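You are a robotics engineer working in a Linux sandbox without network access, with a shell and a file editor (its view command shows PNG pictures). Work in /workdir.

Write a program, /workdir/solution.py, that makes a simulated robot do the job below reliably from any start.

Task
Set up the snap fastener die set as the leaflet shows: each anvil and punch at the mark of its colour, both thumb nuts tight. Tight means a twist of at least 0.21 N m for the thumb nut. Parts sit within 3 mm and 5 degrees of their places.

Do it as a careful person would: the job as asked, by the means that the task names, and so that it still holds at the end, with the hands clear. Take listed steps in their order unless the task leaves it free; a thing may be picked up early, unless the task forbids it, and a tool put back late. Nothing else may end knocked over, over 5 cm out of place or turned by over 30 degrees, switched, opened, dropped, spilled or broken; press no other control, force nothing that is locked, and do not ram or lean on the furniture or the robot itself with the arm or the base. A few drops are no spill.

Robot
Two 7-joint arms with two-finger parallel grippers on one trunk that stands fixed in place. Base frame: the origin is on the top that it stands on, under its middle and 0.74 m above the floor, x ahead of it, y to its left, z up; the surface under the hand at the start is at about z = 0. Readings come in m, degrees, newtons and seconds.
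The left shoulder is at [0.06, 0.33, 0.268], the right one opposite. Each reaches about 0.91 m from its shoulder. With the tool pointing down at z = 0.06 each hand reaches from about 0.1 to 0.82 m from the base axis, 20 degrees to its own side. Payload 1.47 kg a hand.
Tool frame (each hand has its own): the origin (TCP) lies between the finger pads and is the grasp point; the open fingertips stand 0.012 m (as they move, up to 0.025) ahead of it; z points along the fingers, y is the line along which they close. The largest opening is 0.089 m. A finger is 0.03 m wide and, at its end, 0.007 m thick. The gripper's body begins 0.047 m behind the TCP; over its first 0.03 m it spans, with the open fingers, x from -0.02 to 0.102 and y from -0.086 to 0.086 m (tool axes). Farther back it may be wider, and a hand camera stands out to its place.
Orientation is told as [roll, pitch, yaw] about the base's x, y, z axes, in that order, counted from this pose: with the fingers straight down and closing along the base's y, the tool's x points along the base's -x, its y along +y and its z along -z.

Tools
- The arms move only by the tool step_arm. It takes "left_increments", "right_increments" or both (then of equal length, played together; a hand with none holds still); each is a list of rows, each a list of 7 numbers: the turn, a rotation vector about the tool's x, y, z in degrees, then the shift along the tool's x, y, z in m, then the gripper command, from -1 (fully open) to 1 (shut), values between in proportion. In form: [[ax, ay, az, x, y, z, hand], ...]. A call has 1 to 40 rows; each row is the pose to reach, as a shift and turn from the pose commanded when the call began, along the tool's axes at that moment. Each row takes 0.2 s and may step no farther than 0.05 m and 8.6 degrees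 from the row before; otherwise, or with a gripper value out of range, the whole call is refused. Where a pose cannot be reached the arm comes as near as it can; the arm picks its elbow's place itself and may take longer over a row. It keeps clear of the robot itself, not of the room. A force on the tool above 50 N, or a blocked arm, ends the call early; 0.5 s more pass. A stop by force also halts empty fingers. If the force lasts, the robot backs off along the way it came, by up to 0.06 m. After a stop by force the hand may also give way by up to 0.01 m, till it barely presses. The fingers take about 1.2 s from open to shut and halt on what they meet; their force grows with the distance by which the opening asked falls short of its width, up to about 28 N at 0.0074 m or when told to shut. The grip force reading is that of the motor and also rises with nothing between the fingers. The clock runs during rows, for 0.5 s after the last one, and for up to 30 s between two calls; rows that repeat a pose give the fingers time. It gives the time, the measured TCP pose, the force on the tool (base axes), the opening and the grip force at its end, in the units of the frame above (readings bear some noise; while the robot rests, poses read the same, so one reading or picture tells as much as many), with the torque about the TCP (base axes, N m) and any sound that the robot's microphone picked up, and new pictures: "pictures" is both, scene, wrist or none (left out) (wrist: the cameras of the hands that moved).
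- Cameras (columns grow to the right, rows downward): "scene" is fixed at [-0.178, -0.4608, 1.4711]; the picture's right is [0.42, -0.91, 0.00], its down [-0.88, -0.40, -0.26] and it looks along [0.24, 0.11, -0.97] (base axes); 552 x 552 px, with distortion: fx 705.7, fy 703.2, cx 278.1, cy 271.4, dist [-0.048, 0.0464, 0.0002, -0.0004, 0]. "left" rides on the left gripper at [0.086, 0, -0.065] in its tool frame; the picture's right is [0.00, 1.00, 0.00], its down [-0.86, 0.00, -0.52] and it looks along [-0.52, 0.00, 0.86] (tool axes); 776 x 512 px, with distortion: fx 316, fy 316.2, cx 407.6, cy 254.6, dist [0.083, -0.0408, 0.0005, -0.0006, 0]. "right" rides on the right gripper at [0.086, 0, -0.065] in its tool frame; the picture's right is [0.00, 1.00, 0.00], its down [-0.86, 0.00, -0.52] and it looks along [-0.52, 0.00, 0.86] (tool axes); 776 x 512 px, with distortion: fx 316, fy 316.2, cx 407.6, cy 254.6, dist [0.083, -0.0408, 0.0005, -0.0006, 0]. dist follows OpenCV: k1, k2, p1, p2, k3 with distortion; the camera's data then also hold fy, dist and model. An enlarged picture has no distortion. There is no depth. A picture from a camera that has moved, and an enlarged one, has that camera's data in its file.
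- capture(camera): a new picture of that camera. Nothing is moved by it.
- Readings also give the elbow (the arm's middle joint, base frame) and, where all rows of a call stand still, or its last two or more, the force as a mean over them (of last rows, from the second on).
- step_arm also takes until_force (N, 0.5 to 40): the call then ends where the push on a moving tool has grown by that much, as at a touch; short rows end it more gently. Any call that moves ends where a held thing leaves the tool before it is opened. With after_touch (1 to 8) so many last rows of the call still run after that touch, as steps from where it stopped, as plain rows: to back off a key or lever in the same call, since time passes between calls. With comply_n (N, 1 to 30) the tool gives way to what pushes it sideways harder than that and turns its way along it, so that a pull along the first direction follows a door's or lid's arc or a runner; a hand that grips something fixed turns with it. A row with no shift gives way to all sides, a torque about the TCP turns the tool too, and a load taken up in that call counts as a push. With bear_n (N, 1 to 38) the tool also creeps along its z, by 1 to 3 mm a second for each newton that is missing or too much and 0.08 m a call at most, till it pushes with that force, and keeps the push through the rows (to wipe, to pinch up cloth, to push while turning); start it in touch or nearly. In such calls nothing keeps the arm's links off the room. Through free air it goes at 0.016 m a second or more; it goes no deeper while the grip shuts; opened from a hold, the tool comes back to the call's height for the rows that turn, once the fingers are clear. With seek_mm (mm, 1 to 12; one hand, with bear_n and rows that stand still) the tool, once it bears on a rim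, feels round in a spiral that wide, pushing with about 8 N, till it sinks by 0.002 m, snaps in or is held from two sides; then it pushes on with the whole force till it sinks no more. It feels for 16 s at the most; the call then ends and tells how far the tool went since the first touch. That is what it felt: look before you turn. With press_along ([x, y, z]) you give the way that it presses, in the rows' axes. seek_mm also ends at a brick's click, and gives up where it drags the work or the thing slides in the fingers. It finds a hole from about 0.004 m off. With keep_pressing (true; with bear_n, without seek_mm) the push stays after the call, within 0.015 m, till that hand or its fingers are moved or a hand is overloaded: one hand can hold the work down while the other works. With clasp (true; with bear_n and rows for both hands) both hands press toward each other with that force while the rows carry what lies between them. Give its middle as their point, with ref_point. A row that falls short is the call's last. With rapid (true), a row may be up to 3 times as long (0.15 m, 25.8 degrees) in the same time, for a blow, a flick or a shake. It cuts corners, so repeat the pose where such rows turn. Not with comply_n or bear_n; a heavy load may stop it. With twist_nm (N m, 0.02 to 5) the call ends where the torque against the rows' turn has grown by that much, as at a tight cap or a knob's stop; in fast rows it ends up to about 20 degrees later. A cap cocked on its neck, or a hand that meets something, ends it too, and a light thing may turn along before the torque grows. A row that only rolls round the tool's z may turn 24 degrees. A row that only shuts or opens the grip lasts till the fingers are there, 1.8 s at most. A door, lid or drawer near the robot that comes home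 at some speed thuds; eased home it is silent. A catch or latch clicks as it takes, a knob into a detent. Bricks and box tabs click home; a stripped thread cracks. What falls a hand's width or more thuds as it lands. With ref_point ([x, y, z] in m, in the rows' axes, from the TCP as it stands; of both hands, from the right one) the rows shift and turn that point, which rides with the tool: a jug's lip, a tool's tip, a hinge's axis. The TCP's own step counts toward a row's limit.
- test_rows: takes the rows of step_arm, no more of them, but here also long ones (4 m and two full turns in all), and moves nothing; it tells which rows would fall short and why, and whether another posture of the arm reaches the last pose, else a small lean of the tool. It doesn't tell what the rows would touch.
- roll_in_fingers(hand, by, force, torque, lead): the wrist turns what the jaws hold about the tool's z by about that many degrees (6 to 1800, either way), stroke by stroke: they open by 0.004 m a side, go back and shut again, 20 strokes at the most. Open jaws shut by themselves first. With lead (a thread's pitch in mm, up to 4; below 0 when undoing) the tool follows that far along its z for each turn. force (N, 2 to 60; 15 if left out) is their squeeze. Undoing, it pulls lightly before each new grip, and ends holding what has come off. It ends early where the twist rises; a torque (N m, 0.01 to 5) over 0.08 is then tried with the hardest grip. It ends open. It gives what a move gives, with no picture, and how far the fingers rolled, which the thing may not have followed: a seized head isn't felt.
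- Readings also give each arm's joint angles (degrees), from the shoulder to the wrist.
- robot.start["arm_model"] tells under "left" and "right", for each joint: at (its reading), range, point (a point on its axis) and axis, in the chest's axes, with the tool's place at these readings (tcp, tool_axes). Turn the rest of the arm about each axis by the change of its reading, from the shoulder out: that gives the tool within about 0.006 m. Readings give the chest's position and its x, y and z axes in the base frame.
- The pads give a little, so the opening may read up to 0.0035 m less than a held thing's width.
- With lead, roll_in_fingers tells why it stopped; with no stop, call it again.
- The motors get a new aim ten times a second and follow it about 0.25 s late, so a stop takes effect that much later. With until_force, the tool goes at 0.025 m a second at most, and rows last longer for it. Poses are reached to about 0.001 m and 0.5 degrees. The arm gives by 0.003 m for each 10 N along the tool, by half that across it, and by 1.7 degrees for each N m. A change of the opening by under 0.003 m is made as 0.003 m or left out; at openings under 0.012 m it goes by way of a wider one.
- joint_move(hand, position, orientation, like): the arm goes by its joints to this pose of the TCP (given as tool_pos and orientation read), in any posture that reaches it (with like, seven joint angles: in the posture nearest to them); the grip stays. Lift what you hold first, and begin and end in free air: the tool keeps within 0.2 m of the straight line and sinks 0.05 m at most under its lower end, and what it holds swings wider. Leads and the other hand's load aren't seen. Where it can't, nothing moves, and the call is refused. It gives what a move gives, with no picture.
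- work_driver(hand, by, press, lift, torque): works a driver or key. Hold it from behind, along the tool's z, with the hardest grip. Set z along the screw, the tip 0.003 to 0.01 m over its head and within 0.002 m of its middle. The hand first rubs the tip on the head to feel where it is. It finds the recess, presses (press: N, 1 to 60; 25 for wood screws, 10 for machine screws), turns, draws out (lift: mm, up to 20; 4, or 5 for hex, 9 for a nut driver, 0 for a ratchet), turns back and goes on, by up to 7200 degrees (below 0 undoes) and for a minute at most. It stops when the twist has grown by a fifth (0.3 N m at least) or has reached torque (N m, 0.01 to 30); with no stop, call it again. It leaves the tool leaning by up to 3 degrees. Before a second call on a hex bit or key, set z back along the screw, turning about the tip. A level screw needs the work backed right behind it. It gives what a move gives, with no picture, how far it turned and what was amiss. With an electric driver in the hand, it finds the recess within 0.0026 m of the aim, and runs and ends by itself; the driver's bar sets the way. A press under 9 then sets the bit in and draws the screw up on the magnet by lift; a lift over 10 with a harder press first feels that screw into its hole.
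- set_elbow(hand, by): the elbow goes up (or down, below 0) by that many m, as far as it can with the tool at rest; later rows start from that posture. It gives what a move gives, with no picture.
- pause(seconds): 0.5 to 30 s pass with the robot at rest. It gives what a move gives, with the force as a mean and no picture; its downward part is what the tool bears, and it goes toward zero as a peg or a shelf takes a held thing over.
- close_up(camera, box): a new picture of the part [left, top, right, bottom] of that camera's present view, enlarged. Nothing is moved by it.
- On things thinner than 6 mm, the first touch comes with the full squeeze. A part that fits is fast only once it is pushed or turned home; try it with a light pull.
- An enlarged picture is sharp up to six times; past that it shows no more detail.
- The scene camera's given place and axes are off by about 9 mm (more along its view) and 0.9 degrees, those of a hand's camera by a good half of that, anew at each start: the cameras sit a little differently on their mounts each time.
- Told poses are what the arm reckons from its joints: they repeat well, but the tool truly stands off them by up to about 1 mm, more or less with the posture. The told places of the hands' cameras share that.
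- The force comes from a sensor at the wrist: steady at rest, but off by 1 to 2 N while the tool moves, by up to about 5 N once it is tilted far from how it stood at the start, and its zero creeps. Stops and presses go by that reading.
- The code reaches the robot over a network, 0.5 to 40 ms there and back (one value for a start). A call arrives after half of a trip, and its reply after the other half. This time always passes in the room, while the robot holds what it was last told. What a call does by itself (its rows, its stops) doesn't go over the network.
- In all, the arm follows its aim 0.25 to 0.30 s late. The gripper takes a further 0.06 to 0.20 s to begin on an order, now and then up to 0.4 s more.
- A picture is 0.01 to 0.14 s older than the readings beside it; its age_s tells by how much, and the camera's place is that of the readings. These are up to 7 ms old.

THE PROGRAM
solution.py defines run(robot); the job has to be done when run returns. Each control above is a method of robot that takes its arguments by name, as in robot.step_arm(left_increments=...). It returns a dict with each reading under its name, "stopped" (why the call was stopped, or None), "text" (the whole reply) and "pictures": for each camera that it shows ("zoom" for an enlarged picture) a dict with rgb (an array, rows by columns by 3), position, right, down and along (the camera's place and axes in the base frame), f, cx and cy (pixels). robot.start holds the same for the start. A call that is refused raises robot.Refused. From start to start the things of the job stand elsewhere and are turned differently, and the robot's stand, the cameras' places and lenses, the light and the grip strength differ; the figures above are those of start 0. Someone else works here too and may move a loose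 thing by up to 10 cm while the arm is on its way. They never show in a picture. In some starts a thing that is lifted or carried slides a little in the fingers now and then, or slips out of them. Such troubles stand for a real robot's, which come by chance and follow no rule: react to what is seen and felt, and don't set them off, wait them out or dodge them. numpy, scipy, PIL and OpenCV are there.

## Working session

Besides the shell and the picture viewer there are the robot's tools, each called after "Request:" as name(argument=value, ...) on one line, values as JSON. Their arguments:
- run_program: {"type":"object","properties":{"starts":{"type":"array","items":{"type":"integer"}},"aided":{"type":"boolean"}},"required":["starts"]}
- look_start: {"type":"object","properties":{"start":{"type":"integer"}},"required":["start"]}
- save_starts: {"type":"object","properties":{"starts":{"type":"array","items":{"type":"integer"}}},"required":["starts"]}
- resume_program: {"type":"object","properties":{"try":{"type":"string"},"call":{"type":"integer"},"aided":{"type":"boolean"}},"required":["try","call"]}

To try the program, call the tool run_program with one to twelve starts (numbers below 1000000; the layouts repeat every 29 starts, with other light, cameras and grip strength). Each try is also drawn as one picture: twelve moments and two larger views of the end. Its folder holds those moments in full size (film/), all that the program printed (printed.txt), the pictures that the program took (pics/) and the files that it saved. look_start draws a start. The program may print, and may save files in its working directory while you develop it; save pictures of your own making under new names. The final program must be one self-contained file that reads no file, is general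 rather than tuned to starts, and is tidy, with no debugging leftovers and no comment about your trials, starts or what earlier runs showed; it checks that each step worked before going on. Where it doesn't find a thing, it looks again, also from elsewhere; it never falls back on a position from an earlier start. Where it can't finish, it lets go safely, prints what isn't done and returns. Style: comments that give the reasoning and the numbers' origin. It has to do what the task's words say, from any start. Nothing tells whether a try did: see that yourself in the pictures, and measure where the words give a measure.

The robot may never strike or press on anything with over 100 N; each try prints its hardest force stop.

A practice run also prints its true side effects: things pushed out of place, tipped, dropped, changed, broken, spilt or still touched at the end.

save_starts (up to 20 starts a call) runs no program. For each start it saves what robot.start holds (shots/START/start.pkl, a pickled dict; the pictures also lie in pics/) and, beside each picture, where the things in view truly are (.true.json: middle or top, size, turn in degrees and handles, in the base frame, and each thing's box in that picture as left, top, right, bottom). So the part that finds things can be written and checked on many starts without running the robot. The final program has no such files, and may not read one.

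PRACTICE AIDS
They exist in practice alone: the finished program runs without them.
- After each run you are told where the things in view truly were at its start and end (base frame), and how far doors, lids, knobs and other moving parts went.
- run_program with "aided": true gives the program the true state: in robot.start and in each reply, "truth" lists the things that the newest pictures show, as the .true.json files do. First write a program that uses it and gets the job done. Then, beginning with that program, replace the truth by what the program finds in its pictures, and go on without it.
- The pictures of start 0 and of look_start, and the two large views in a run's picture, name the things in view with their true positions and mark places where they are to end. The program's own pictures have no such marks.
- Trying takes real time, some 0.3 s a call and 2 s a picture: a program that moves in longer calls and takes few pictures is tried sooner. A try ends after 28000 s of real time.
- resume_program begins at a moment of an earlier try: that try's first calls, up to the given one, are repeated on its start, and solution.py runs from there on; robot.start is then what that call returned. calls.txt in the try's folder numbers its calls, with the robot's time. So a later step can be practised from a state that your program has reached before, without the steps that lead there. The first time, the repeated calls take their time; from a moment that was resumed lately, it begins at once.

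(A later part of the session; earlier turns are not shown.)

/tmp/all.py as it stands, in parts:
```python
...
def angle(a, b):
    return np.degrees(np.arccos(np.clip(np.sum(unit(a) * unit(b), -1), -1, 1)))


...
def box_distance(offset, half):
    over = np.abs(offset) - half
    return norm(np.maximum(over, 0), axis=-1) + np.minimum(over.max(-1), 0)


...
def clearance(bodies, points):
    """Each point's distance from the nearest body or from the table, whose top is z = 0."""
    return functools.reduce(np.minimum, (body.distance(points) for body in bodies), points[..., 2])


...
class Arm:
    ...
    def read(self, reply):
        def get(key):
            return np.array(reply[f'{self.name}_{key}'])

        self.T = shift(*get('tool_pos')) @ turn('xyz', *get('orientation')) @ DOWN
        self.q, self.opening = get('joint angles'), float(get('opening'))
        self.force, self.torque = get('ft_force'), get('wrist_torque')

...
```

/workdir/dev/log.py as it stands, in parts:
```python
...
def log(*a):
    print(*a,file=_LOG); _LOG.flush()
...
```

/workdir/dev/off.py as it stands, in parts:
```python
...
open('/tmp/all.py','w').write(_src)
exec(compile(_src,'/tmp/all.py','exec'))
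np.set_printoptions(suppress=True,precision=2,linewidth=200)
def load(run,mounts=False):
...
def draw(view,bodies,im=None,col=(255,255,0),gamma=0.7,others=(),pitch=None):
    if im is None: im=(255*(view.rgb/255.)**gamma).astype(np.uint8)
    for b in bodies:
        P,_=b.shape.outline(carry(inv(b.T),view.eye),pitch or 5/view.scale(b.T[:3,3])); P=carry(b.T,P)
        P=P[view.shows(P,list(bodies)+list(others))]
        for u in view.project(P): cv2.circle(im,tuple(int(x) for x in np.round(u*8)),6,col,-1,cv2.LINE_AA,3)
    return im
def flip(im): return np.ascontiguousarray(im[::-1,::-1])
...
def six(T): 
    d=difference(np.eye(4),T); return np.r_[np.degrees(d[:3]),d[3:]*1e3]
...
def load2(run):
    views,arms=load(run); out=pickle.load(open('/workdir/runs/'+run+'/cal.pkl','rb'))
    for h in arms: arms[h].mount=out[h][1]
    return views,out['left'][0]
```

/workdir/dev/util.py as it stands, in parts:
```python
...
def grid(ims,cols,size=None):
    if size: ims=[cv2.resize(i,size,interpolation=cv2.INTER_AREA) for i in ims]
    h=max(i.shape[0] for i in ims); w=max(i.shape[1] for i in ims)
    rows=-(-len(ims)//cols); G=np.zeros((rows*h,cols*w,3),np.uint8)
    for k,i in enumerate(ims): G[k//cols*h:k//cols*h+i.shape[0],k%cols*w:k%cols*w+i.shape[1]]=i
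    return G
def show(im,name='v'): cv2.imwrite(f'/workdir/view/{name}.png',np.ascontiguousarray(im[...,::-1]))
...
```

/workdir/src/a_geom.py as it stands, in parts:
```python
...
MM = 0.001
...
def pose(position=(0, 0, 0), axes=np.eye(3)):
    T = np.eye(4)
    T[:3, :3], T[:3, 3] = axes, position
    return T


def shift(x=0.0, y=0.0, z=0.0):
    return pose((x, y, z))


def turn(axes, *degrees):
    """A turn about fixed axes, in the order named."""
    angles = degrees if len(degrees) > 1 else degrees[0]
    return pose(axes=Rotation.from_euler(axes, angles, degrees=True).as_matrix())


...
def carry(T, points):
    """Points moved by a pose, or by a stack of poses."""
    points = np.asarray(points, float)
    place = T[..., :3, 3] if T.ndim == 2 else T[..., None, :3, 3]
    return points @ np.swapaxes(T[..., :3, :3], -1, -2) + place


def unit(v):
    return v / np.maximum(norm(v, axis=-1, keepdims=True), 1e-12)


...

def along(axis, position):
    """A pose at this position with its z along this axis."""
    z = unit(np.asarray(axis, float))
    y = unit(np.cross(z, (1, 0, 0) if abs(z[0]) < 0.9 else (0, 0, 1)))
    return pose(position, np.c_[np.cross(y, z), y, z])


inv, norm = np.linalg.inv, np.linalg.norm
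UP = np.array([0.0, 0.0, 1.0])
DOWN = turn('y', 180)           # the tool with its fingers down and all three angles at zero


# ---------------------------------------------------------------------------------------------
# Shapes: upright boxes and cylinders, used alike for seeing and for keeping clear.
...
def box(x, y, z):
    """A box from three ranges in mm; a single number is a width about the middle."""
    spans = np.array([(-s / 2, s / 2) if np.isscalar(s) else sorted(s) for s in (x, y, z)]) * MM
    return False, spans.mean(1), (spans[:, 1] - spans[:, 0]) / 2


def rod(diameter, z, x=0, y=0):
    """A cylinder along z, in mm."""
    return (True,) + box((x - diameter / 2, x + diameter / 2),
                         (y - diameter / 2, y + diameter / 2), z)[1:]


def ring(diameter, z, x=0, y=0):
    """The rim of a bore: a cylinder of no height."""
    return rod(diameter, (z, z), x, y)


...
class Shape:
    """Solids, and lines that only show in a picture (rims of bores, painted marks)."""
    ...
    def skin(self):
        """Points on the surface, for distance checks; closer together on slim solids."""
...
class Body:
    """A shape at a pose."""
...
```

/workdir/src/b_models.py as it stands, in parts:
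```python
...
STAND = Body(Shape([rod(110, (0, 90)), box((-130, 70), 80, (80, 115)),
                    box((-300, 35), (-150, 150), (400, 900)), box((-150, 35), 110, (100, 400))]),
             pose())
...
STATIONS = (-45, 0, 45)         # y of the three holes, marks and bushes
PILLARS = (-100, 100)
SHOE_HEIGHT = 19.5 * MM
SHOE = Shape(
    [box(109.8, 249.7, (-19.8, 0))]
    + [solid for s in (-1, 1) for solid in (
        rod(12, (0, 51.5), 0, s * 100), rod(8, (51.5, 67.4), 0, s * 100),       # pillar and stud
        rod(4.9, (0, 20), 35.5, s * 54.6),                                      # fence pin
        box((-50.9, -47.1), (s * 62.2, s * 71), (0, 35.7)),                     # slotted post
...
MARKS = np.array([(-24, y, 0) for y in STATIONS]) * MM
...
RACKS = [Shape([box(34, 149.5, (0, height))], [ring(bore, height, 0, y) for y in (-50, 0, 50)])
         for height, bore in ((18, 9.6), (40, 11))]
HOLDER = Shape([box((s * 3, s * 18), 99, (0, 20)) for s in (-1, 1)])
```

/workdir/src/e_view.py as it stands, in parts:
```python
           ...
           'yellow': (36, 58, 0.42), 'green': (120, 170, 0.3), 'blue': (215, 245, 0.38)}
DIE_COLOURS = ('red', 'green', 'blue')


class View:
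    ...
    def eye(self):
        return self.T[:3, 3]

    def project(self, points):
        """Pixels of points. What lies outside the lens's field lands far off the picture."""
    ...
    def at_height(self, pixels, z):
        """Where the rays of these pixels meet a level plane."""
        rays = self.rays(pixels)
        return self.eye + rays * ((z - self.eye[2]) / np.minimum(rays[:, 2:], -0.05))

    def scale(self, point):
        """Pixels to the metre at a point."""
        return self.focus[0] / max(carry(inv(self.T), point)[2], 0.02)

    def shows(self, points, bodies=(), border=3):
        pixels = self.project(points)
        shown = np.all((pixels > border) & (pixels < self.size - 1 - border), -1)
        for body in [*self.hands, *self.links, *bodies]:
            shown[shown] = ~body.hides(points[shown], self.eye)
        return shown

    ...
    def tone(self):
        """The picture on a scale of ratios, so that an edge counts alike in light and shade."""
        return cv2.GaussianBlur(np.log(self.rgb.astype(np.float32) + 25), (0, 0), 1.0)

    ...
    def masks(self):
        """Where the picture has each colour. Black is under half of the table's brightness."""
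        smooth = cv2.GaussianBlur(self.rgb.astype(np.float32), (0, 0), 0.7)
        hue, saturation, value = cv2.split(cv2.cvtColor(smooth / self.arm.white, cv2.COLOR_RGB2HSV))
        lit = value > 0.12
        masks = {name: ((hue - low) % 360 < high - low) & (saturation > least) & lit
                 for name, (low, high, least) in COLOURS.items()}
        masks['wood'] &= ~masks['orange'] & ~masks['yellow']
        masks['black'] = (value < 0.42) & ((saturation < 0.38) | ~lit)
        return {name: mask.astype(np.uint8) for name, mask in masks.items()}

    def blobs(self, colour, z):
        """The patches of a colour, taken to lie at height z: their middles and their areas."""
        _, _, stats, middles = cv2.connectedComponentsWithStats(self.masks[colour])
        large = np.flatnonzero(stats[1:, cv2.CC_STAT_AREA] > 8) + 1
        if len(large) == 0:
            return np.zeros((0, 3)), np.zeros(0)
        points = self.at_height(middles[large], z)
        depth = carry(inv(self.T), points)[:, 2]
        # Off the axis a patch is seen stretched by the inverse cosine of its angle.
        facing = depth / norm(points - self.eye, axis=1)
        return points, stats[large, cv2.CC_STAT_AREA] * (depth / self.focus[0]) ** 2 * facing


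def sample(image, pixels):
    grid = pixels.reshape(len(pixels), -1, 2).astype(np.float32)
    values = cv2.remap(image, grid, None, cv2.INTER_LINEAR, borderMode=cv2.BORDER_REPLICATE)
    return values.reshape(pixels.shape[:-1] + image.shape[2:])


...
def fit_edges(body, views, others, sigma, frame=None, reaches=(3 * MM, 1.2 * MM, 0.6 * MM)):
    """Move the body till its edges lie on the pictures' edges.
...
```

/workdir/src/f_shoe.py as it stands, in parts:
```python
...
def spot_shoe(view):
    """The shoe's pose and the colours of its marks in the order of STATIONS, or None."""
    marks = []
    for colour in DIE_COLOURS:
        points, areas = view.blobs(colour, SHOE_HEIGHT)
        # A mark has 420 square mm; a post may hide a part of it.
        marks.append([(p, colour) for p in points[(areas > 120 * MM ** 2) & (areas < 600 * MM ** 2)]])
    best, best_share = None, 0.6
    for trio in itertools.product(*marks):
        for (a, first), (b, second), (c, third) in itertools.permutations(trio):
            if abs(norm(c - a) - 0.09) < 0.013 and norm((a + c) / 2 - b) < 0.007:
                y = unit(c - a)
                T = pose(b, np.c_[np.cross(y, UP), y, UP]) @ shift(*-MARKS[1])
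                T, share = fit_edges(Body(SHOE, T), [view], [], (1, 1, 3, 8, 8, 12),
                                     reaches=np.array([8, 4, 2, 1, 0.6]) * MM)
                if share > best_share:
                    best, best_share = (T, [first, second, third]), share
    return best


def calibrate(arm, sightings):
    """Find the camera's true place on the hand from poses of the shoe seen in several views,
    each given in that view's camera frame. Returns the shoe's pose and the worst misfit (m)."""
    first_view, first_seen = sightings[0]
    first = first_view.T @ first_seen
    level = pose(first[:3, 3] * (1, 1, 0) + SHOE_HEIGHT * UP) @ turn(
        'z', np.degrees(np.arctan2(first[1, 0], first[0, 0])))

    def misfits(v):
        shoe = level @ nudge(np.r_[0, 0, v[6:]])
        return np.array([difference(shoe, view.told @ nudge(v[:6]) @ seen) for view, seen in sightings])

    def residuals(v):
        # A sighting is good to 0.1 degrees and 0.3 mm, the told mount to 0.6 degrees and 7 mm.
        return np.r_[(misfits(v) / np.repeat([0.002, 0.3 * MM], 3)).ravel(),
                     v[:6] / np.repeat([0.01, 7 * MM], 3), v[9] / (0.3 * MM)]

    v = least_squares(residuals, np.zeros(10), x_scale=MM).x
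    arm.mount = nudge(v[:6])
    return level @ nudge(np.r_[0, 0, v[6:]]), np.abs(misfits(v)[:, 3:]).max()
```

View /workdir/view/v.png

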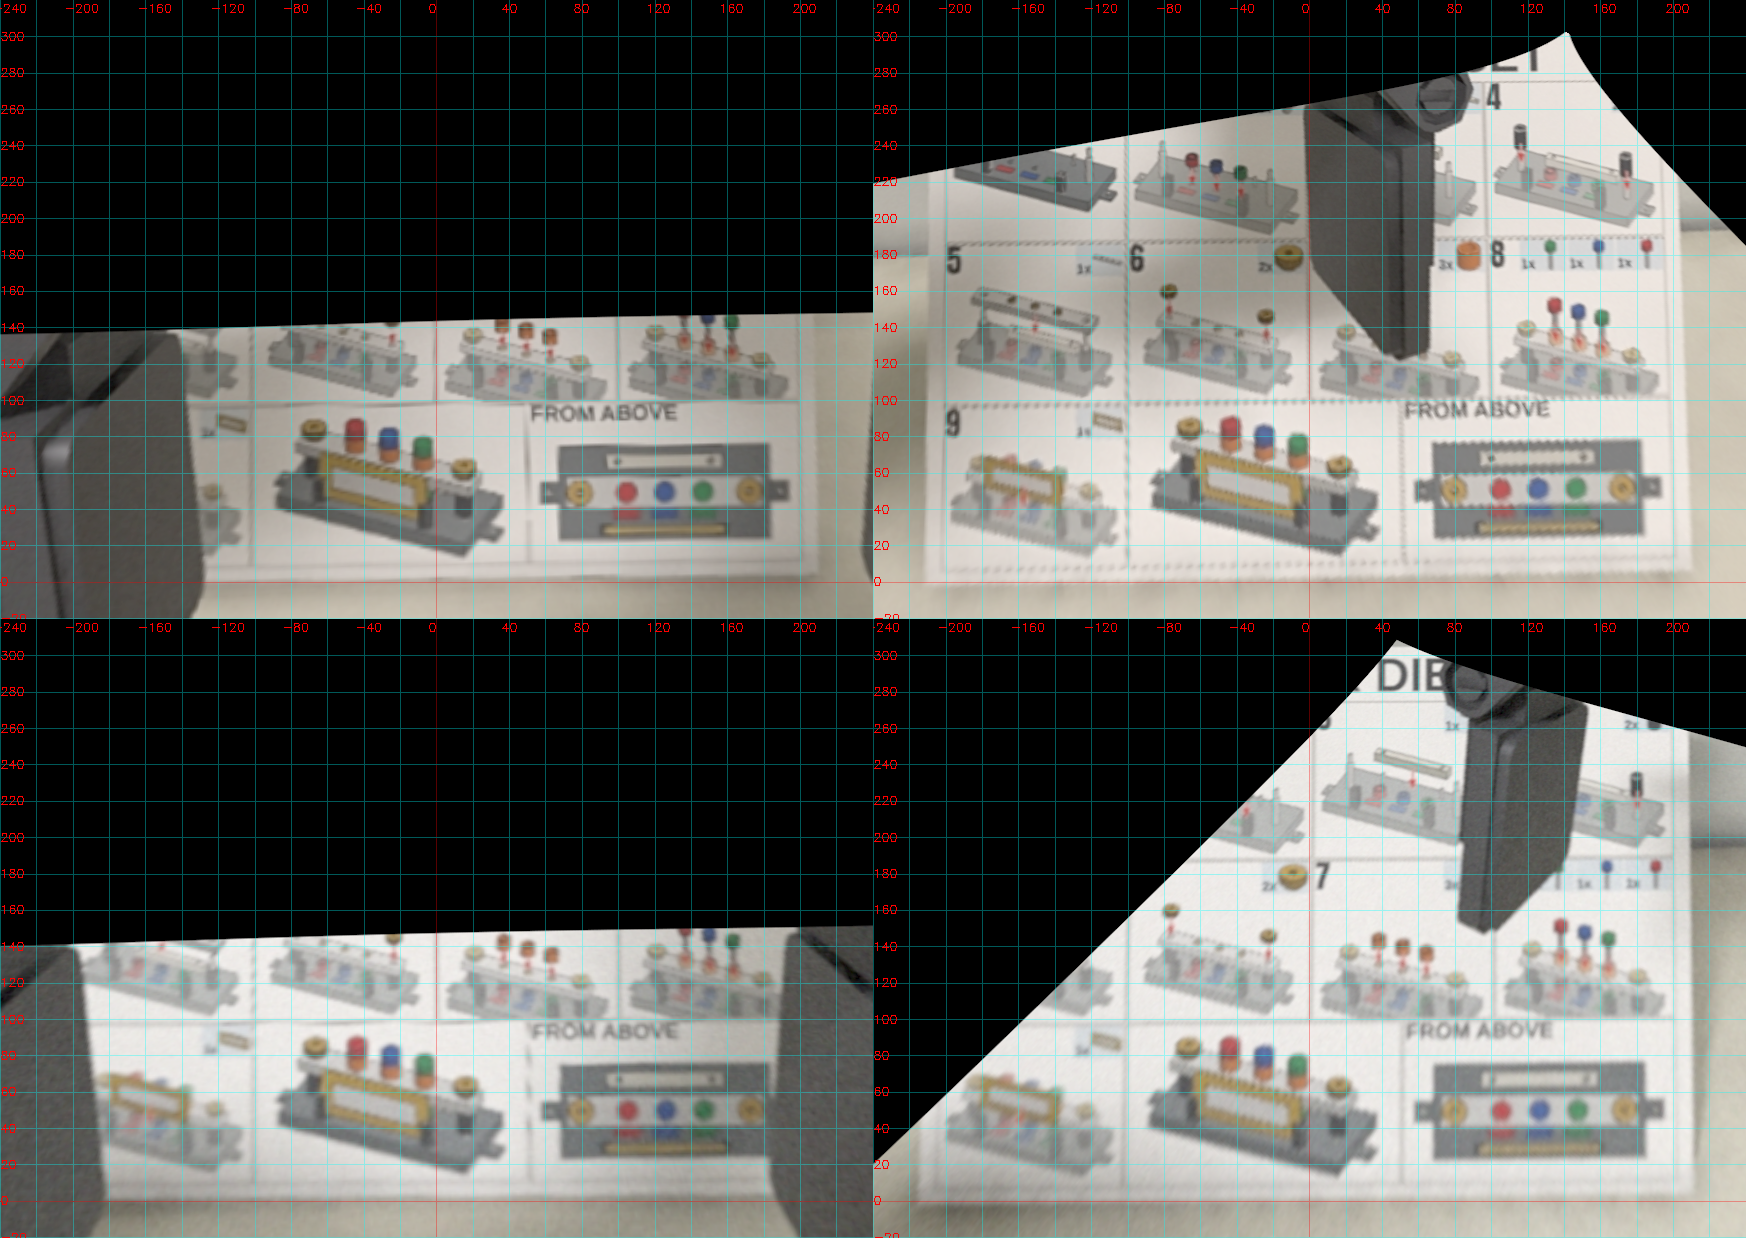

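```bash
cd /workdir; cat >> src/b_models.py <<'E'

# The leaflet leans back by 28 degrees; the depth of its box covers the prop behind it.
LEAFLET, LEAFLET_LEAN = Shape([box((0, 60), 420, (0, 305))]), turn('y', 28)


class Kind:
    """A sort of part. Its frame lies at the end that goes in first, with z up when it is seated.

    zones: where it can be gripped across its x, as (z from, z to, width) in mm; the first of
        them is the coloured body of a round part.
    seats: the places of its frame on the shoe, in mm.
    entry: how far above its seat it first meets the shoe or a part on it, in mm."""

    def __init__(self, name, colours, shape, zones, seats, entry, is_round=True, two_ends=False):
        self.name, self.colours, self.shape, self.is_round = name, colours, shape, is_round
        self.zones, self.entry = np.array(zones) * MM, entry * MM
        self.seats = [shift(*np.array(seat) * MM) for seat in seats]
        self.middle = self.zones[0, :2].mean() * UP
        self.flip = shift(z=shape.low[2] + shape.high[2]) @ turn('x', 180) if two_ends else None
        # The poses in its own frame in which it is the same thing again.
        self.spins = np.array([turn('z', a) for a in range(0, 360, 15 if is_round else 180)])
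        self.twins = np.r_[self.spins, self.flip @ self.spins] if two_ends else self.spins


ANVIL = Kind('anvil', DIE_COLOURS,
             Shape([rod(21.8, (12, 26)), rod(9.6, (1.2, 12))],
                   [ring(7, 0), ring(10.9, 26), ring(16.9, 26)]),
             [(12, 26, 22), (1, 12, 9.6)], [(0, y, -12) for y in STATIONS], 12)
FENCE = Kind('cloth fence', ('white',),
             Shape([box(16, 136, (0, 15.8))], [ring(7, z, 0, y) for y in (-55, 55) for z in (0, 15.8)]),
             [(0, 16, 16)], [(35.5, 0, 0)], 20, is_round=False, two_ends=True)
SPACER = Kind('pillar spacer', ('black',),
              Shape([rod(21.8, (0.3, 39.7))], [ring(12.9, 0), ring(12.9, 40)]),
              [(0, 40, 22)], [(0, y, 0) for y in PILLARS], 67.5, two_ends=True)
PLATE = Kind('guide plate', ('white',),
             Shape([box(36, 232, (0, 14))] + [rod(14.7, (14, 19), 0, y) for y in STATIONS],
                   [ring(11.6, 19, 0, y) for y in STATIONS]
                   + [ring(13, z, 0, y) for y in PILLARS for z in (0, 14)]),
             [(0, 14, 36)], [(0, 0, 40)], 27.5, is_round=False)
NUT = Kind('thumb nut', ('yellow',),
           Shape([rod(29.5, (6, 17)), rod(18.5, (0, 6))], [ring(8.6, 0), ring(8.6, 17)]),
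           [(6, 17, 29.5), (0, 6, 18.5)], [(0, y, 54) for y in PILLARS], 13.5)
SPRING = Kind('urethane spring', ('orange',),
              Shape([rod(24.9, (0, 20))], [ring(15.9, 0), ring(15.9, 20)]),
              [(0, 20, 25)], [(0, y, 54) for y in STATIONS], 5, two_ends=True)
PUNCH = Kind('punch', DIE_COLOURS,
             Shape([rod(24.8, (50, 65.2)), rod(9.6, (1.2, 50))], [ring(6.6, 0)]),
             [(50, 65, 25), (2, 50, 9.6)], [(0, y, 24) for y in STATIONS], 50)
GUARD = Kind('finger guard', ('yellow',),
             Shape([box(5, 140, (0, 14)), box(5, 140, (46, 60)),
                    box(5, (55, 70), (14, 46)), box(5, (-70, -55), (14, 46))]),
             [(46, 60, 5)], [(-44, 0, 0)], 36, is_round=False, two_ends=True)
STEPS = (ANVIL, FENCE, SPACER, PLATE, NUT, SPRING, PUNCH, GUARD)        # the leaflet's order


class Part(Body):
    def __init__(self, kind, colour, T):
        super().__init__(kind.shape, T)
        self.kind, self.colour = kind, colour
        self.seat = None                    # the number of its seat, once it sits there

    @property
    def middle(self):
        return carry(self.T, self.kind.middle)

    def __str__(self):
        return f'{self.colour} {self.kind.name}'
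E
python3 - <<'E'
s=open('/workdir/src/e_view.py').read()
s=s.replace("DIE_COLOURS = ('red', 'green', 'blue')\n","")
a=s.index("    def blobs("); b=s.index("def sample(")
s=s[:a]+'''    def blobs(self, colour, z):
        """The patches of a colour, each as its pixels laid on the level plane at height z, and
        with its area as seen face on."""
        _, labels, stats, _ = cv2.connectedComponentsWithStats(self.masks[colour])
        for label, (left, top, width, height, count) in enumerate(stats):
            if label and count > 4:
                inside = np.argwhere(labels[top:top + height, left:left + width] == label)
                points = self.at_height(inside[::1 + count // 400, ::-1] + (left, top), z)
                way = carry(inv(self.T), points.mean(0))
                yield points, count * (way[2] / self.focus[0]) ** 2 * way[2] / norm(way)

    def has(self, colour, points):
        """Whether the picture has this colour at each point."""
        return sample(self.masks[colour], np.round(self.project(points))[:, None])[:, 0] > 0


'''+s[b:]
s=s.replace('''        return {name: mask.astype''','''        # A hole is a spot under 15 pixels across that is a quarter darker than what is round it.
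        masks['hole'] = value < 0.75 * cv2.morphologyEx(value, cv2.MORPH_CLOSE, np.ones((15, 15)))
        return {name: mask.astype''')
open('/workdir/src/e_view.py','w').write(s)
s=open('/workdir/src/b_models.py').read()
s=s.replace("PILLARS = (-100, 100)\n","PILLARS = (-100, 100)\nDIE_COLOURS = ('red', 'green', 'blue')\n")
open('/workdir/src/b_models.py','w').write(s)
s=open('/workdir/src/f_shoe.py').read()
a=s.index("    marks = []"); b=s.index("    best, best_share")
s=s[:a]+'''    # A mark has 420 square mm; a post may hide a part of it.
    marks = [[(points.mean(0), colour) for points, area in view.blobs(colour, SHOE_HEIGHT)
              if 120 < area / MM ** 2 < 600] for colour in DIE_COLOURS]
'''+s[b:]
s=s.replace('''                y = unit(c - a)
                T = pose(b, np.c_[np.cross(y, UP), y, UP]) @ shift(*-MARKS[1])
''','''                T = level(b, c - a) @ shift(*-MARKS[1])
''')
s=s.replace('''    level = pose(first[:3, 3] * (1, 1, 0) + SHOE_HEIGHT * UP) @ turn(
        'z', np.degrees(np.arctan2(first[1, 0], first[0, 0])))
''','''    guess = level((*first[:2, 3], SHOE_HEIGHT), first[:3, 1])
''').replace("level @ nudge","guess @ nudge")
open('/workdir/src/f_shoe.py','w').write(s)
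s=open('/workdir/src/a_geom.py').read()
a=s.index("def along("); b=s.index("inv, norm =")
s=s[:a]+'''def along(axis, position):
    """A pose at this position with its z along this axis and its x level."""
    z = unit(np.asarray(axis, float))
    x = unit(np.cross(UP, z) + (1e-9, 0, 0))
    return pose(position, np.c_[x, np.cross(z, x), z])


def level(position, way):
    """An upright pose at this position with its y toward this way."""
    return shift(*position) @ turn('z', np.degrees(np.arctan2(-way[0], way[1])))


'''+s[b:]
open('/workdir/src/a_geom.py','w').write(s)
E
cat > src/g_find.py <<'E'


# ---------------------------------------------------------------------------------------------
# Finding things in pictures.
# ---------------------------------------------------------------------------------------------

COARSE = np.array([10, 5, 2.5, 1.2]) * MM       # reaches for a fit that starts from a rough guess
ON_TABLE = (0, 0, 4, 8, 8, 0.3)                 # how freely a thing standing on the table may move


def in_area(points):
    """Whether points lie on the table in front of the robot, within the arms' reach."""
    return (np.abs(points[..., 0] - 0.33) < 0.4) & (np.abs(points[..., 1]) < 0.85)


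def find_leaflet(views):
    """The leaflet is the place where a sheet of its size is full of print and its border bare."""
    sheet = carry(LEAFLET_LEAN, [(0, y, z) for y in np.linspace(-0.19, 0.19, 11)
                                 for z in np.linspace(0.025, 0.2, 6)])
    border = [(-0.015, y, 0) for y in np.linspace(-0.2, 0.2, 9)]
    border += [(0.5 * z, y, z) for y in (-0.23, 0.23) for z in (0.02, 0.05, 0.08, 0.11)]
    places = np.array([(x, y, 0) for x in np.arange(0.35, 0.7, 0.01) for y in np.arange(-0.5, 0.5, 0.01)])
    points = places[:, None] + np.r_[sheet, border]
    printed, shown = np.zeros((2,) + points.shape[:2])
    for view in views:
        spread = cv2.morphologyEx(view.tone.mean(2), cv2.MORPH_GRADIENT, np.ones((3, 3)))
        fingers = cv2.dilate(view.masks['black'], np.ones((3, 3)))
        fingers = cv2.dilate(cv2.erode(fingers, np.ones((21, 21))), np.ones((41, 41)))
        pixels = view.project(points)
        seen = np.all((pixels > 0) & (pixels < view.size), -1) & (sample(fingers, pixels) == 0)
        printed += seen * sample(cv2.blur(np.float32(spread > 0.08), (13, 13)), pixels)
        shown += seen
    share = printed / (shown + 0.5)
    score = share[:, :len(sheet)].mean(1) - share[:, len(sheet):].mean(1)
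    start = shift(*places[np.argmax(score)])
    T, _ = fit_edges(Body(Shape([box(0, 420, (0, 305))]), start @ LEAFLET_LEAN), views, [],
                     ON_TABLE, start, (0.02, *COARSE))
    return Body(LEAFLET, T), score.max()


def best_fits(guesses, views, known):
    """Fit bodies that stand on the table from their rough poses; the best fit comes first."""
    fits, tried = [], []
    for body in guesses:
        place, way = body.T[:3, 3], body.T[:3, 1]
        if not in_area(place) or any(body.shape is other.shape and norm(place - other.T[:3, 3]) < 0.006
                                     and abs(way @ other.T[:3, 1]) > 0.996 for other in tried):
            continue
        tried.append(body)
        spread = carry(body.T, body.shape.skin[::20]) + 0.001 * UP
        showing = sorted(views, key=lambda view: -view.shows(spread, known).sum()
                         * view.scale(place))[:3]
        T, share = fit_edges(body, showing, known, ON_TABLE, reaches=COARSE)
        fits.append((share, Body(body.shape, T)))
    return sorted(fits, key=lambda fit: -fit[0])


def long_patches(views, colour, z, length, known):
    """Poses on the table along the patches of a colour that are about this long."""
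    for view in views:
        for points, _ in view.blobs(colour, z):
            middle, size, degrees = cv2.minAreaRect(np.float32(points[:, :2]))
            if 0.6 < max(size) / length < 1.5 and view.shows(points, known).mean() > 0.7:
                yield shift(*middle) @ turn('z', degrees + 90 * (size[0] > size[1]))


def hole_pairs(views, z, spacing, known):
    """Poses on the table midway between two holes that lie this far apart at height z."""
    for view in views:
        holes = np.reshape([points.mean(0) for points, area in view.blobs('hole', z)
                            if 12 < area / MM ** 2 < 220 and np.ptp(points, axis=0).max() < 0.02], (-1, 3))
        holes = holes[in_area(holes)]
        for a, b in itertools.combinations(holes[view.shows(holes, known)], 2):
            if abs(norm(a - b) - spacing) < 3 * MM:
                yield level((a + b) / 2 * (1, 1, 0), b - a)
E
cd dev; cat > t10.py <<'E'
from off import *
allt=json.load(open('../allt.json'))
ims=[]
for s in (2,3,4,5):
    V,S=load2(f'010_start{s}'); sv=[v for v in V if v.tag=='survey']
    t=time.time(); lf,sc=find_leaflet(sv); print(s,'leaflet',six(lf.T@inv(LEAFLET_LEAN)),sc,time.time()-t)
    known=[STAND,Body(SHOE,S),lf]
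    t=time.time(); fits=best_fits([Body(GUARD.shape,T@shift(z=.005)) for T in long_patches(sv,'yellow',0.045,0.14,known)],sv,known)
    print('guard',[(round(a,2),six(inv(S)@b.T)[2:].round(1)) for a,b in fits[:3]],time.time()-t); known.append(fits[0][1])
    for sh,z,L in((RACKS[1],.035,.15),(RACKS[0],.015,.15),(HOLDER,.018,.1)):
        t=time.time(); fits=best_fits([Body(sh,T) for T in long_patches(sv,'wood',z,L,known[:3])],sv,known)
        print('wood',len(fits),[(round(a,2),six(inv(S)@b.T)[2:5].round(1)) for a,b in fits[:3]],time.time()-t); known.append(fits[0][1])
    for k,z,L in((PLATE,.014,.2),(FENCE,.016,.11)):
        t=time.time(); fits=best_fits([Body(k.shape,T) for T in hole_pairs(sv,z,L,known)],sv,known)
        print(k.name,len(fits),[(round(a,2),six(b.T)[2:5].round(1)) for a,b in fits[:3]],[t['centre'] for t in allt[str(s)] if t['name']==k.name],time.time()-t); known.append(fits[0][1])
    ims+=[flip(draw(v,known[1:])) for v in (sv[0],sv[1])]
show(grid(ims,3,(620,409)))
E
python3 t10.py | sed 's/np.float64//g; s/array//g'
```

```text
2 leaflet [ -0.    -0.     2.45 516.42 -75.17   0.42] 0.36990348041069004 0.5153894424438477
guard [(np.float32(0.84), ([179.9, 129.3, 348.9, -14.7])), (np.float32(0.84), ([179.9, 129.4, 348.9, -14.7])), (np.float32(0.77), ([179.9, 129.2, 344.8, -14.6]))] 0.13654255867004395
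wood 13 [(np.float32(0.83), ([179.9,  39.4, 268.9])), (np.float32(0.83), ([179.9,  39.4, 268.9])), (np.float32(0.83), ([179.9,  39.4, 268.9]))] 0.4598968029022217
wood 7 [(np.float32(0.98), ([  0. , -40.5, 268.9])), (np.float32(0.73), ([  0.1,  39.2, 269.1])), (np.float32(0.64), ([-180. ,   38.9,  269.2]))] 0.2684133052825928
wood 10 [(np.float32(0.63), ([ -0.4, -40.1, 271.5])), (np.float32(0.61), ([-179.1,  149.1,  347.8])), (np.float32(0.59), ([ -1.4, 144.5, 352.4]))] 0.3184950351715088
guide plate 27 [(np.float32(0.77), ([-105.7,  377.3, -437.8])), (np.float32(0.48), ([-101.6,  376.4, -443. ])), (np.float32(0.43), ([-38. , 345.7, 254.6]))] [[0.378, -0.437, 0.01]] 1.5512139797210693
cloth fence 13 [(np.float32(0.93), ([-146.5,  146.1,   48.7])), (np.float32(0.52), ([-20.2,  97.9, 273.1])), (np.float32(0.46), ([-89.9,  33.1, 645.5]))] [[0.147, 0.049, 0.008]] 0.5070979595184326
3 leaflet [ -0.     0.     0.12 502.73  43.91   0.46] 0.3151707155897834 0.46634602546691895
guard [(np.float32(0.75), ([179.6, 129.3, 350.1, -14.5])), (np.float32(0.65), ([179.3, 129.7, 369.1, -14.4])), (np.float32(0.64), ([176.2, 125.4, 350.9, -14.5]))] 0.13448667526245117
wood 11 [(np.float32(0.79), ([  0.1,  38.9, 269.8])), (np.float32(0.49), ([  0. , -34.4, 268.8])), (np.float32(0.48), ([-179.9,  -44.5,  256.1]))] 0.39987850189208984
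wood 9 [(np.float32(0.85), ([179.8, -40.6, 269.5])), (np.float32(0.82), ([ -0.3,  39.2, 270. ])), (np.float32(0.64), ([-179.4,   37.9,  269.3]))] 0.3308684825897217
wood 8 [(np.float32(0.9), ([-180. ,  128.5,  349.8])), (np.float32(0.64), ([ -0.4, -40.5, 265.9])), (np.float32(0.63), ([179.1,  38.7, 244. ]))] 0.2845458984375
guide plate 33 [(np.float32(0.74), ([-145.4,  340.9, -357.5])), (np.float32(0.44), ([-56.5, 281.1, -68.5])), (np.float32(0.44), ([-62. , 282.6, -56.2]))] [[0.342, -0.359, 0.01]] 1.8685352802276611
cloth fence 17 [(np.float32(0.96), ([-56.7, 415.4,  17.1])), (np.float32(0.64), ([ -9.4, 426.5, 288.5])), (np.float32(0.58), ([-140.5,  330.4,   25.5]))] [[0.417, 0.017, 0.008]] 0.6512694358825684
4 leaflet [  0.     0.    -1.36 507.79  44.78   0.31] 0.35272334840023123 0.4699726104736328
guard [(np.float32(0.79), ([179.4, 131.2, 349.4, -14.5])), (np.float32(0.79), ([179.4, 131.3, 349.4, -14.5])), (np.float32(0.79), ([179.4, 131.3, 349.4, -14.5]))] 0.13730788230895996
wood 18 [(np.float32(0.81), ([ -0.1,  41. , 268.9])), (np.float32(0.74), ([  0.1,  40.7, 269.1])), (np.float32(0.73), ([-179.9,   40.7,  269.1]))] 0.5978987216949463
wood 11 [(np.float32(0.95), ([179.9,  41.1, 270.6])), (np.float32(0.87), ([ -0.1, -38.8, 269. ])), (np.float32(0.86), ([  0.1,  40.9, 268.8]))] 0.40001416206359863
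wood 8 [(np.float32(0.84), ([179.9, 130.7, 349.9])), (np.float32(0.61), ([ -0.4, 117.9, 349.9])), (np.float32(0.57), ([  3. , 112.5, 348. ]))] 0.2802579402923584
guide plate 26 [(np.float32(0.7), ([ -17. ,  409.3, -110.7])), (np.float32(0.41), ([ -1.7, 250.7, 157.9])), (np.float32(0.34), ([-75.9, 246.5, 198.5]))] [[0.409, -0.111, 0.01]] 1.4789230823516846
cloth fence 9 [(np.float32(0.73), ([-52.3, 206.6, 458.3])), (np.float32(0.48), ([ -77.8,   89.6, -267.4])), (np.float32(0.44), ([-98.4, 149.7, 689.9]))] [[0.209, 0.46, 0.008]] 0.3906867504119873
5 leaflet [  0.     0.     1.71 526.04  19.03   0.31] 0.34416398923375185 0.49378061294555664
guard [(np.float32(0.77), ([179.7, 130.7, 349. , -14.6])), (np.float32(0.77), ([179.8, 130.9, 349.4, -14.4])), (np.float32(0.76), ([179.6, 130.7, 349.1, -14.6]))] 0.13804936408996582
wood 15 [(np.float32(0.84), ([-179.8,   40.8,  269.2])), (np.float32(0.84), ([  0.2,  40.8, 269.2])), (np.float32(0.77), ([  0.2,  40.3, 269. ]))] 0.5385715961456299
wood 8 [(np.float32(0.91), ([ -0. , -39.4, 269.2])), (np.float32(0.86), ([179.5,  41.2, 271.4])), (np.float32(0.66), ([  0. ,  40.4, 270.9]))] 0.3303036689758301
wood 10 [(np.float32(0.79), ([ -0.2, 129.6, 348.9])), (np.float32(0.71), ([179.5, 129.5, 357.5])), (np.float32(0.69), ([  0. ,  40.1, 243.9]))] 0.34127020835876465
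guide plate 17 [(np.float32(0.62), ([   8.8,  420.3, -105.6])), (np.float32(0.47), ([ 16.4, 345.2, 337.1])), (np.float32(0.45), ([-173.6,  417.3, -107.9]))] [[0.421, -0.104, 0.01]] 1.0324065685272217
cloth fence 20 [(np.float32(0.8), ([-47.2, 149.3,  73.2])), (np.float32(0.55), ([-99.3,  43.8, 679.5])), (np.float32(0.55), ([ 17.3,  14.1, 730. ]))] [[0.15, 0.076, 0.008]] 0.7448554039001465
```

```bash
cd /workdir; python3 - <<'E'
s=open('/workdir/src/g_find.py').read()
a=s.index("def best_fits("); b=s.index("def long_patches(")
s=s[:a]+'''def colour_share(body, colour, views, known):
    """The share of the body's visible surface (of its first solid, if it is a round part) that
    has this colour."""
    points = body.shape.skin
    if body.shape.round[0]:
        points = points[box_distance(points - body.shape.mid[0], body.shape.half[0]) < 0.1 * MM]
    points = carry(body.T, points[::1 + len(points) // 200])
    seen = np.concatenate([view.has(colour, points)[view.shows(points, [body, *known])] for view in views])
    return seen.sum() / (len(seen) + 1)


def best_on_table(shape, colour, guesses, views, known):
    """Of these rough poses of an upright thing, the one that fits best, if it fits well."""
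    def rated(T, reaches):
        points = carry(T, shape.skin[::20]) + MM * UP
        best = sorted(views, key=lambda view: -view.shows(points, known).sum() * view.scale(T[:3, 3]))
        T, share = fit_edges(Body(shape, T), best[:3], known, ON_TABLE, reaches=reaches)
        if clearance(known, carry(T, shape.skin[::5])).min() < -4 * MM:
            return 0, T
        return share * min(0.3 + colour_share(Body(shape, T), colour, best[:3], known), 1), T

    tried = []
    for T in guesses:
        if in_area(T[:3, 3]) and not any(norm(T[:3, 3] - other[:3, 3]) < 5 * MM
                                         and abs(T[:3, 1] @ other[:3, 1]) > 0.996 for other in tried):
            tried.append(T)
    fits = sorted((rated(T, COARSE) for T in tried), key=lambda fit: -fit[0])[:3]
    # A fit can catch on a shadow or a neighbour, so the best ones start again from all round.
    fits += [rated(T @ shift(x, y), COARSE[1:]) for _, T in fits
             for x in (-0.015, -0.006, 0, 0.006, 0.015) for y in (-0.008, 0, 0.008)]
    score, T = max(fits, key=lambda fit: fit[0], default=(0, None))
    log('   on table', colour, round(float(score), 2), len(tried))  # DEV
    return T if score > 0.58 else None


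'''+s[b:]
s+='''

def round_places(views, colour, known):
    """Where a small thing of this colour may be that is none of the known ones, likeliest first.
    The rays through its patches meet there, in the open and not on some surface."""
    rays = [np.reshape([unit(points.mean(0) - view.eye) for points, area in view.blobs(colour, 0.012)
                        if (200 if colour == 'black' else 60) < area / MM ** 2 < 1800], (-1, 3))
            for view in views]
    heights = np.arange(-0.006, 0.13, 0.002)[:, None]
    rated = []
    for view, ray in ((view, ray) for view, some in zip(views, rays) for ray in some if ray[2] < -0.3):
        points = view.eye + ray * (heights - view.eye[2]) / ray[2]
        if not in_area(points[0]):
            continue
        score = -np.abs(heights[:, 0] - 0.012)          # with no other view, it lies on the table
        for other, some in zip(views, rays):
            if norm(other.eye - view.eye) > 0.05:
                miss = norm(np.cross((points - other.eye)[:, None], some), axis=-1).min(1, initial=1)
                score += np.exp(-0.5 * (miss / (4 * MM)) ** 2)
                score -= 0.5 * (other.shows(points, known) & ~other.has(colour, points))
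        best = [np.argmax(score)]
        if score.max() > -0.6 and view.shows(points[best], known) and clearance(known, points[best]) > 4 * MM:
            rated.append((score.max(), points[best[0]]))
    places = []
    for _, point in sorted(rated, key=lambda item: -item[0]):
        if all(norm(point - place) > 0.018 for place in places):
            places.append(point)
    return places


def axes_all_round():
    """Directions about 20 degrees apart, straight up and down among them."""
    return [carry(turn('yz', tilt, heading), UP) for tilt in np.linspace(0, 180, 11)
            for heading in np.linspace(0, 360, int(1 + 17.5 * np.sin(np.radians(tilt))), endpoint=False)]


def refit(part, views, known, free=1.0):
    """Fit a part that is about where it was last seen. Returns its score, from 0 to 1."""
    tilt = 5 if part.kind.is_round else 1
    sigma = free * np.array([tilt, tilt, 0 if part.kind.is_round else 3, 3, 3, 2])
    part.T, share = fit_edges(part, views, known, sigma, part.T @ shift(*part.kind.middle),
                              np.array([4, 2, 1, 0.6]) * MM)
    return share * min(0.5 + colour_share(part, part.colour, views, known), 1)


def identify(kinds, colour, middle, views, known):
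    """The round part, in whatever attitude, whose coloured body is about here; or None."""
    rough = []
    for kind, axis in itertools.product(kinds, axes_all_round()):
        part = Part(kind, colour, along(axis, middle) @ shift(*-kind.middle))
        if (kind.flip is None or axis[2] > -0.01) and carry(part.T, kind.shape.skin)[:, 2].min() > -0.012:
            part.T, share = fit_edges(part, views, known, (8, 8, 0, 2.5, 2.5, 2.5),
                                      along(axis, middle), (4 * MM,))
            rough.append((share, part))
    best = [part for _, part in sorted(rough, key=lambda item: -item[0])[:12]]
    rated = sorted(((refit(part, views, known), part) for part in best), key=lambda item: -item[0])
    log('   identify', colour, [(p.kind.name, round(float(s), 2), round(float(angle(p.T[:3, 2], UP)))) for s, p in rated[:6]])  # DEV
    return rated[0][1] if rated and rated[0][0] > 0.5 else None
'''
s=s.replace("    return Body(LEAFLET, T), score.max()","    return Body(LEAFLET, T) if score.max() > 0.15 else None")
open('/workdir/src/g_find.py','w').write(s)
s=open('/workdir/src/e_view.py').read()
s=s.replace('''        # A hole is a spot''','''        masks['white'] = (value > 0.42) & (saturation < 0.25)
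        # A hole is a spot''')
open('/workdir/src/e_view.py','w').write(s)
s=open('/workdir/dev/off.py').read()
s=s.replace("exec(compile(","def log(*a): print(*a)\nexec(compile(")
open('/workdir/dev/off.py','w').write(s)
E
cd dev; cat > t10.py <<'E'
from off import *
allt=json.load(open('../allt.json'))
for s in (2,3,4,5):
    V,S=load2(f'010_start{s}'); sv=[v for v in V if v.tag=='survey']
    lf=find_leaflet(sv)
    known=[STAND,Body(SHOE,S),lf]; t=time.time()
    T=best_on_table(GUARD.shape,'yellow',[T@shift(z=.005) for T in long_patches(sv,'yellow',0.045,0.14,known)],sv,known); known.append(Body(GUARD.shape,T)); out=[six(inv(S)@T)[2:5]]
    for sh,z,L in((RACKS[1],.035,.15),(RACKS[0],.015,.15),(HOLDER,.018,.1)):
        T=best_on_table(sh,'wood',long_patches(sv,'wood',z,L,known[:3]),sv,known); known.append(Body(sh,T)); out.append(six(inv(S)@T)[2:5])
    for k,z,L in((PLATE,.014,.2),(FENCE,.016,.11)):
        T=best_on_table(k.shape,'white',hole_pairs(sv,z,L,known),sv,known); known.append(Body(k.shape,T)); out.append((T[:3,3]-[t['centre'] for t in allt[str(s)] if t['name']==k.name][0])*1e3)
    print(np.array(out).round(1).tolist(),time.time()-t)
    for c in('red','green','blue','orange','yellow','black'):
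        t=time.time(); P=round_places(sv,c,known)
        print(c,[( (p*1e3).round().astype(int).tolist(),int(min(norm(p-t['centre']) for t in allt[str(s)])*1e3)) for p in P],round(time.time()-t,1))
E
python3 t10.py
```

```text
   on table yellow 0.84 5
   on table wood 0.84 13
   on table wood 0.98 8
   on table wood 0.87 11
   on table white 0.78 27
   on table white 0.93 13
[[179.9, 129.4, 349.0], [179.9, 39.4, 268.9], [0.0, -40.5, 268.9], [-179.9, 129.1, 348.2], [-0.7, -0.9, -10.2], [-0.9, -0.3, -7.8]] 13.039835929870605
red [([362, 208, 14], 25), ([540, -190, 46], 99), ([304, 276, 18], 5), ([671, 508, 10], 274), ([138, 648, 16], 349), ([254, 683, 12], 333), ([293, 648, 12], 290), ([289, 676, 12], 316), ([-12, 713, 12], 495), ([11, 663, 12], 443), ([38, 674, 12], 433), ([227, 646, 16], 306), ([106, 631, 38], 355), ([239, 660, 40], 315), ([134, 655, 50], 357), ([162, 610, 96], 309), ([213, 584, 110], 264)] 0.5
green [([360, 280, 58], 24), ([542, -232, 46], 113), ([78, 214, 16], 3), ([664, -650, 12], 356), ([645, -683, 12], 362)] 0.3
blue [([542, -211, 46], 104), ([335, 359, 62], 24), ([140, 199, 20], 7)] 0.2
orange [([447, -182, 14], 4), ([405, -34, 8], 2), ([389, 26, 4], 6)] 0.2
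yellow [([356, -265, 12], 3), ([264, -279, 10], 1), ([539, -164, 48], 100), ([551, -18, 78], 161), ([543, -101, 58], 132), ([533, -50, 42], 132), ([541, -258, 48], 127), ([25, 646, 12], 422)] 0.5
black [([407, 113, 20], 2), ([359, 248, 18], 36), ([360, 332, 18], 42), ([505, 795, 12], 413), ([20, -536, 68], 360), ([506, 670, 12], 292)] 0.3
   on table yellow 0.75 3
   on table wood 0.81 13
   on table wood 0.87 10
   on table wood 0.65 10
   on table white 0.75 33
   on table white 0.96 17
[[179.6, 129.3, 350.1], [-179.9, 38.9, 269.9], [179.9, -40.7, 269.6], [0.0, 128.9, 349.3], [-1.1, 1.5, -10.6], [-1.6, 0.1, -7.7]] 14.198930978775024
red [([394, 119, 14], 24), ([522, -61, 46], 136), ([187, 207, 4], 9), ([163, 566, 12], 340), ([668, 408, 12], 271), ([157, 552, 64], 337), ([259, 581, 12], 302), ([295, 575, 12], 284)] 0.3
green [([522, -102, 46], 106), ([335, 210, 64], 26), ([163, 202, 16], 3), ([603, -739, 40], 293)] 0.3
blue [([522, -81, 46], 125), ([283, 143, 20], 7), ([375, 278, 18], 25), ([650, -544, 12], 237)] 0.3
orange [([496, -198, 10], 0), ([414, -514, 10], 1), ([217, -279, 8], 2)] 0.2
yellow [([154, -439, 12], 3), ([175, -384, 12], 3), ([519, -129, 48], 82), ([525, 76, 58], 127), ([522, -33, 46], 122), ([432, 329, 36], 40)] 0.4
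black [([529, -269, 20], 0), ([180, -117, 6], 14), ([359, 216, 12], 35), ([354, 591, 12], 290), ([165, -425, 6], 19), ([1, -640, 52], 255), ([119, 348, 64], 160), ([175, 165, 66], 65)] 0.3
   on table yellow 0.82 3
   on table wood 0.78 19
   on table wood 0.87 13
   on table wood 0.82 9
   on table white 0.72 24
   on table white 0.73 6
[[179.6, 131.1, 349.7], [-0.1, 41.0, 268.9], [-0.1, -38.8, 269.0], [179.9, 130.7, 349.8], [0.3, 0.3, -10.5], [-2.4, -1.7, -7.9]] 12.66961407661438
red [([277, 192, 16], 25), ([152, 173, 26], 13), ([155, 169, 8], 6), ([160, 617, 80], 179), ([126, 659, 22], 216), ([148, 704, 12], 251), ([94, 669, 12], 238), ([99, 710, 12], 273), ([665, 510, 12], 40), ([67, 728, 12], 303), ([145, 684, 12], 232), ([210, 659, 12], 198), ([242, 658, 12], 200), ([240, 700, 12], 241), ([277, 693, 12], 243), ([284, 659, 12], 212)] 0.4
green [([333, 309, 64], 26), ([160, 231, 14], 3)] 0.3
blue [([267, 221, 16], 6), ([333, 359, 62], 24), ([519, -81, 36], 117), ([674, -485, 34], 418)] 0.3
orange [([315, -173, 6], 4), ([215, -96, 8], 2), ([192, -182, 18], 8)] 0.2
yellow [([253, -306, 12], 3), ([143, -250, 10], 84)] 0.4
black [([272, -382, 10], 10), ([357, 310, 12], 34), ([34, 773, 12], 358), ([146, -89, 18], 70), ([197, 430, 88], 86), ([232, 315, 12], 101), ([447, 387, 12], 31), ([231, 414, 100], 105)] 0.3
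   on table yellow 0.77 3
   on table wood 0.84 15
   on table wood 0.91 13
   on table wood 0.66 11
   on table white 0.68 18
   on table white 0.81 20
[[179.9, 130.9, 349.3], [-179.8, 40.8, 269.2], [180.0, -39.5, 269.3], [-0.5, 129.8, 348.9], [-0.9, -2.2, -11.5], [-0.8, -2.7, -8.4]] 12.811986923217773
red [([431, 160, 12], 26), ([547, -86, 44], 132), ([168, 192, 8], 5), ([134, 647, 18], 290), ([167, 668, 34], 291), ([104, 697, 10], 347), ([72, 706, 12], 367), ([263, 650, 12], 232), ([291, 648, 12], 224), ([288, 678, 12], 253), ([-15, 715, 12], 418), ([11, 665, 12], 362), ([37, 674, 12], 355), ([34, 698, 12], 378), ([674, 511, 8], 278), ([255, 669, 30], 253), ([234, 625, 44], 222), ([105, 621, 54], 279), ([246, 639, 66], 234), ([135, 639, 70], 287), ([235, 618, 102], 232), ([220, 572, 122], 213), ([104, 716, 4], 365), ([151, 669, 12], 300)] 0.5
green [([335, 308, 62], 24), ([548, -128, 44], 133), ([223, 369, 18], 5), ([669, -645, 12], 398), ([642, -695, 12], 398)] 0.3
blue [([548, -107, 44], 131), ([306, 433, 14], 24), ([371, 247, 22], 9), ([648, -472, 12], 240), ([688, -504, 22], 290)] 0.4
orange [([345, -214, 10], 2), ([193, -214, 16], 6), ([188, -77, 4], 6)] 0.1
yellow [([232, -340, 14], 5), ([502, -283, 10], 3), ([548, -154, 46], 138)] 0.4
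black [([304, -487, 12], 9), ([266, -139, 12], 10), ([450, 381, 6], 39), ([9, -541, 62], 304), ([228, 353, 16], 18)] 0.3
```

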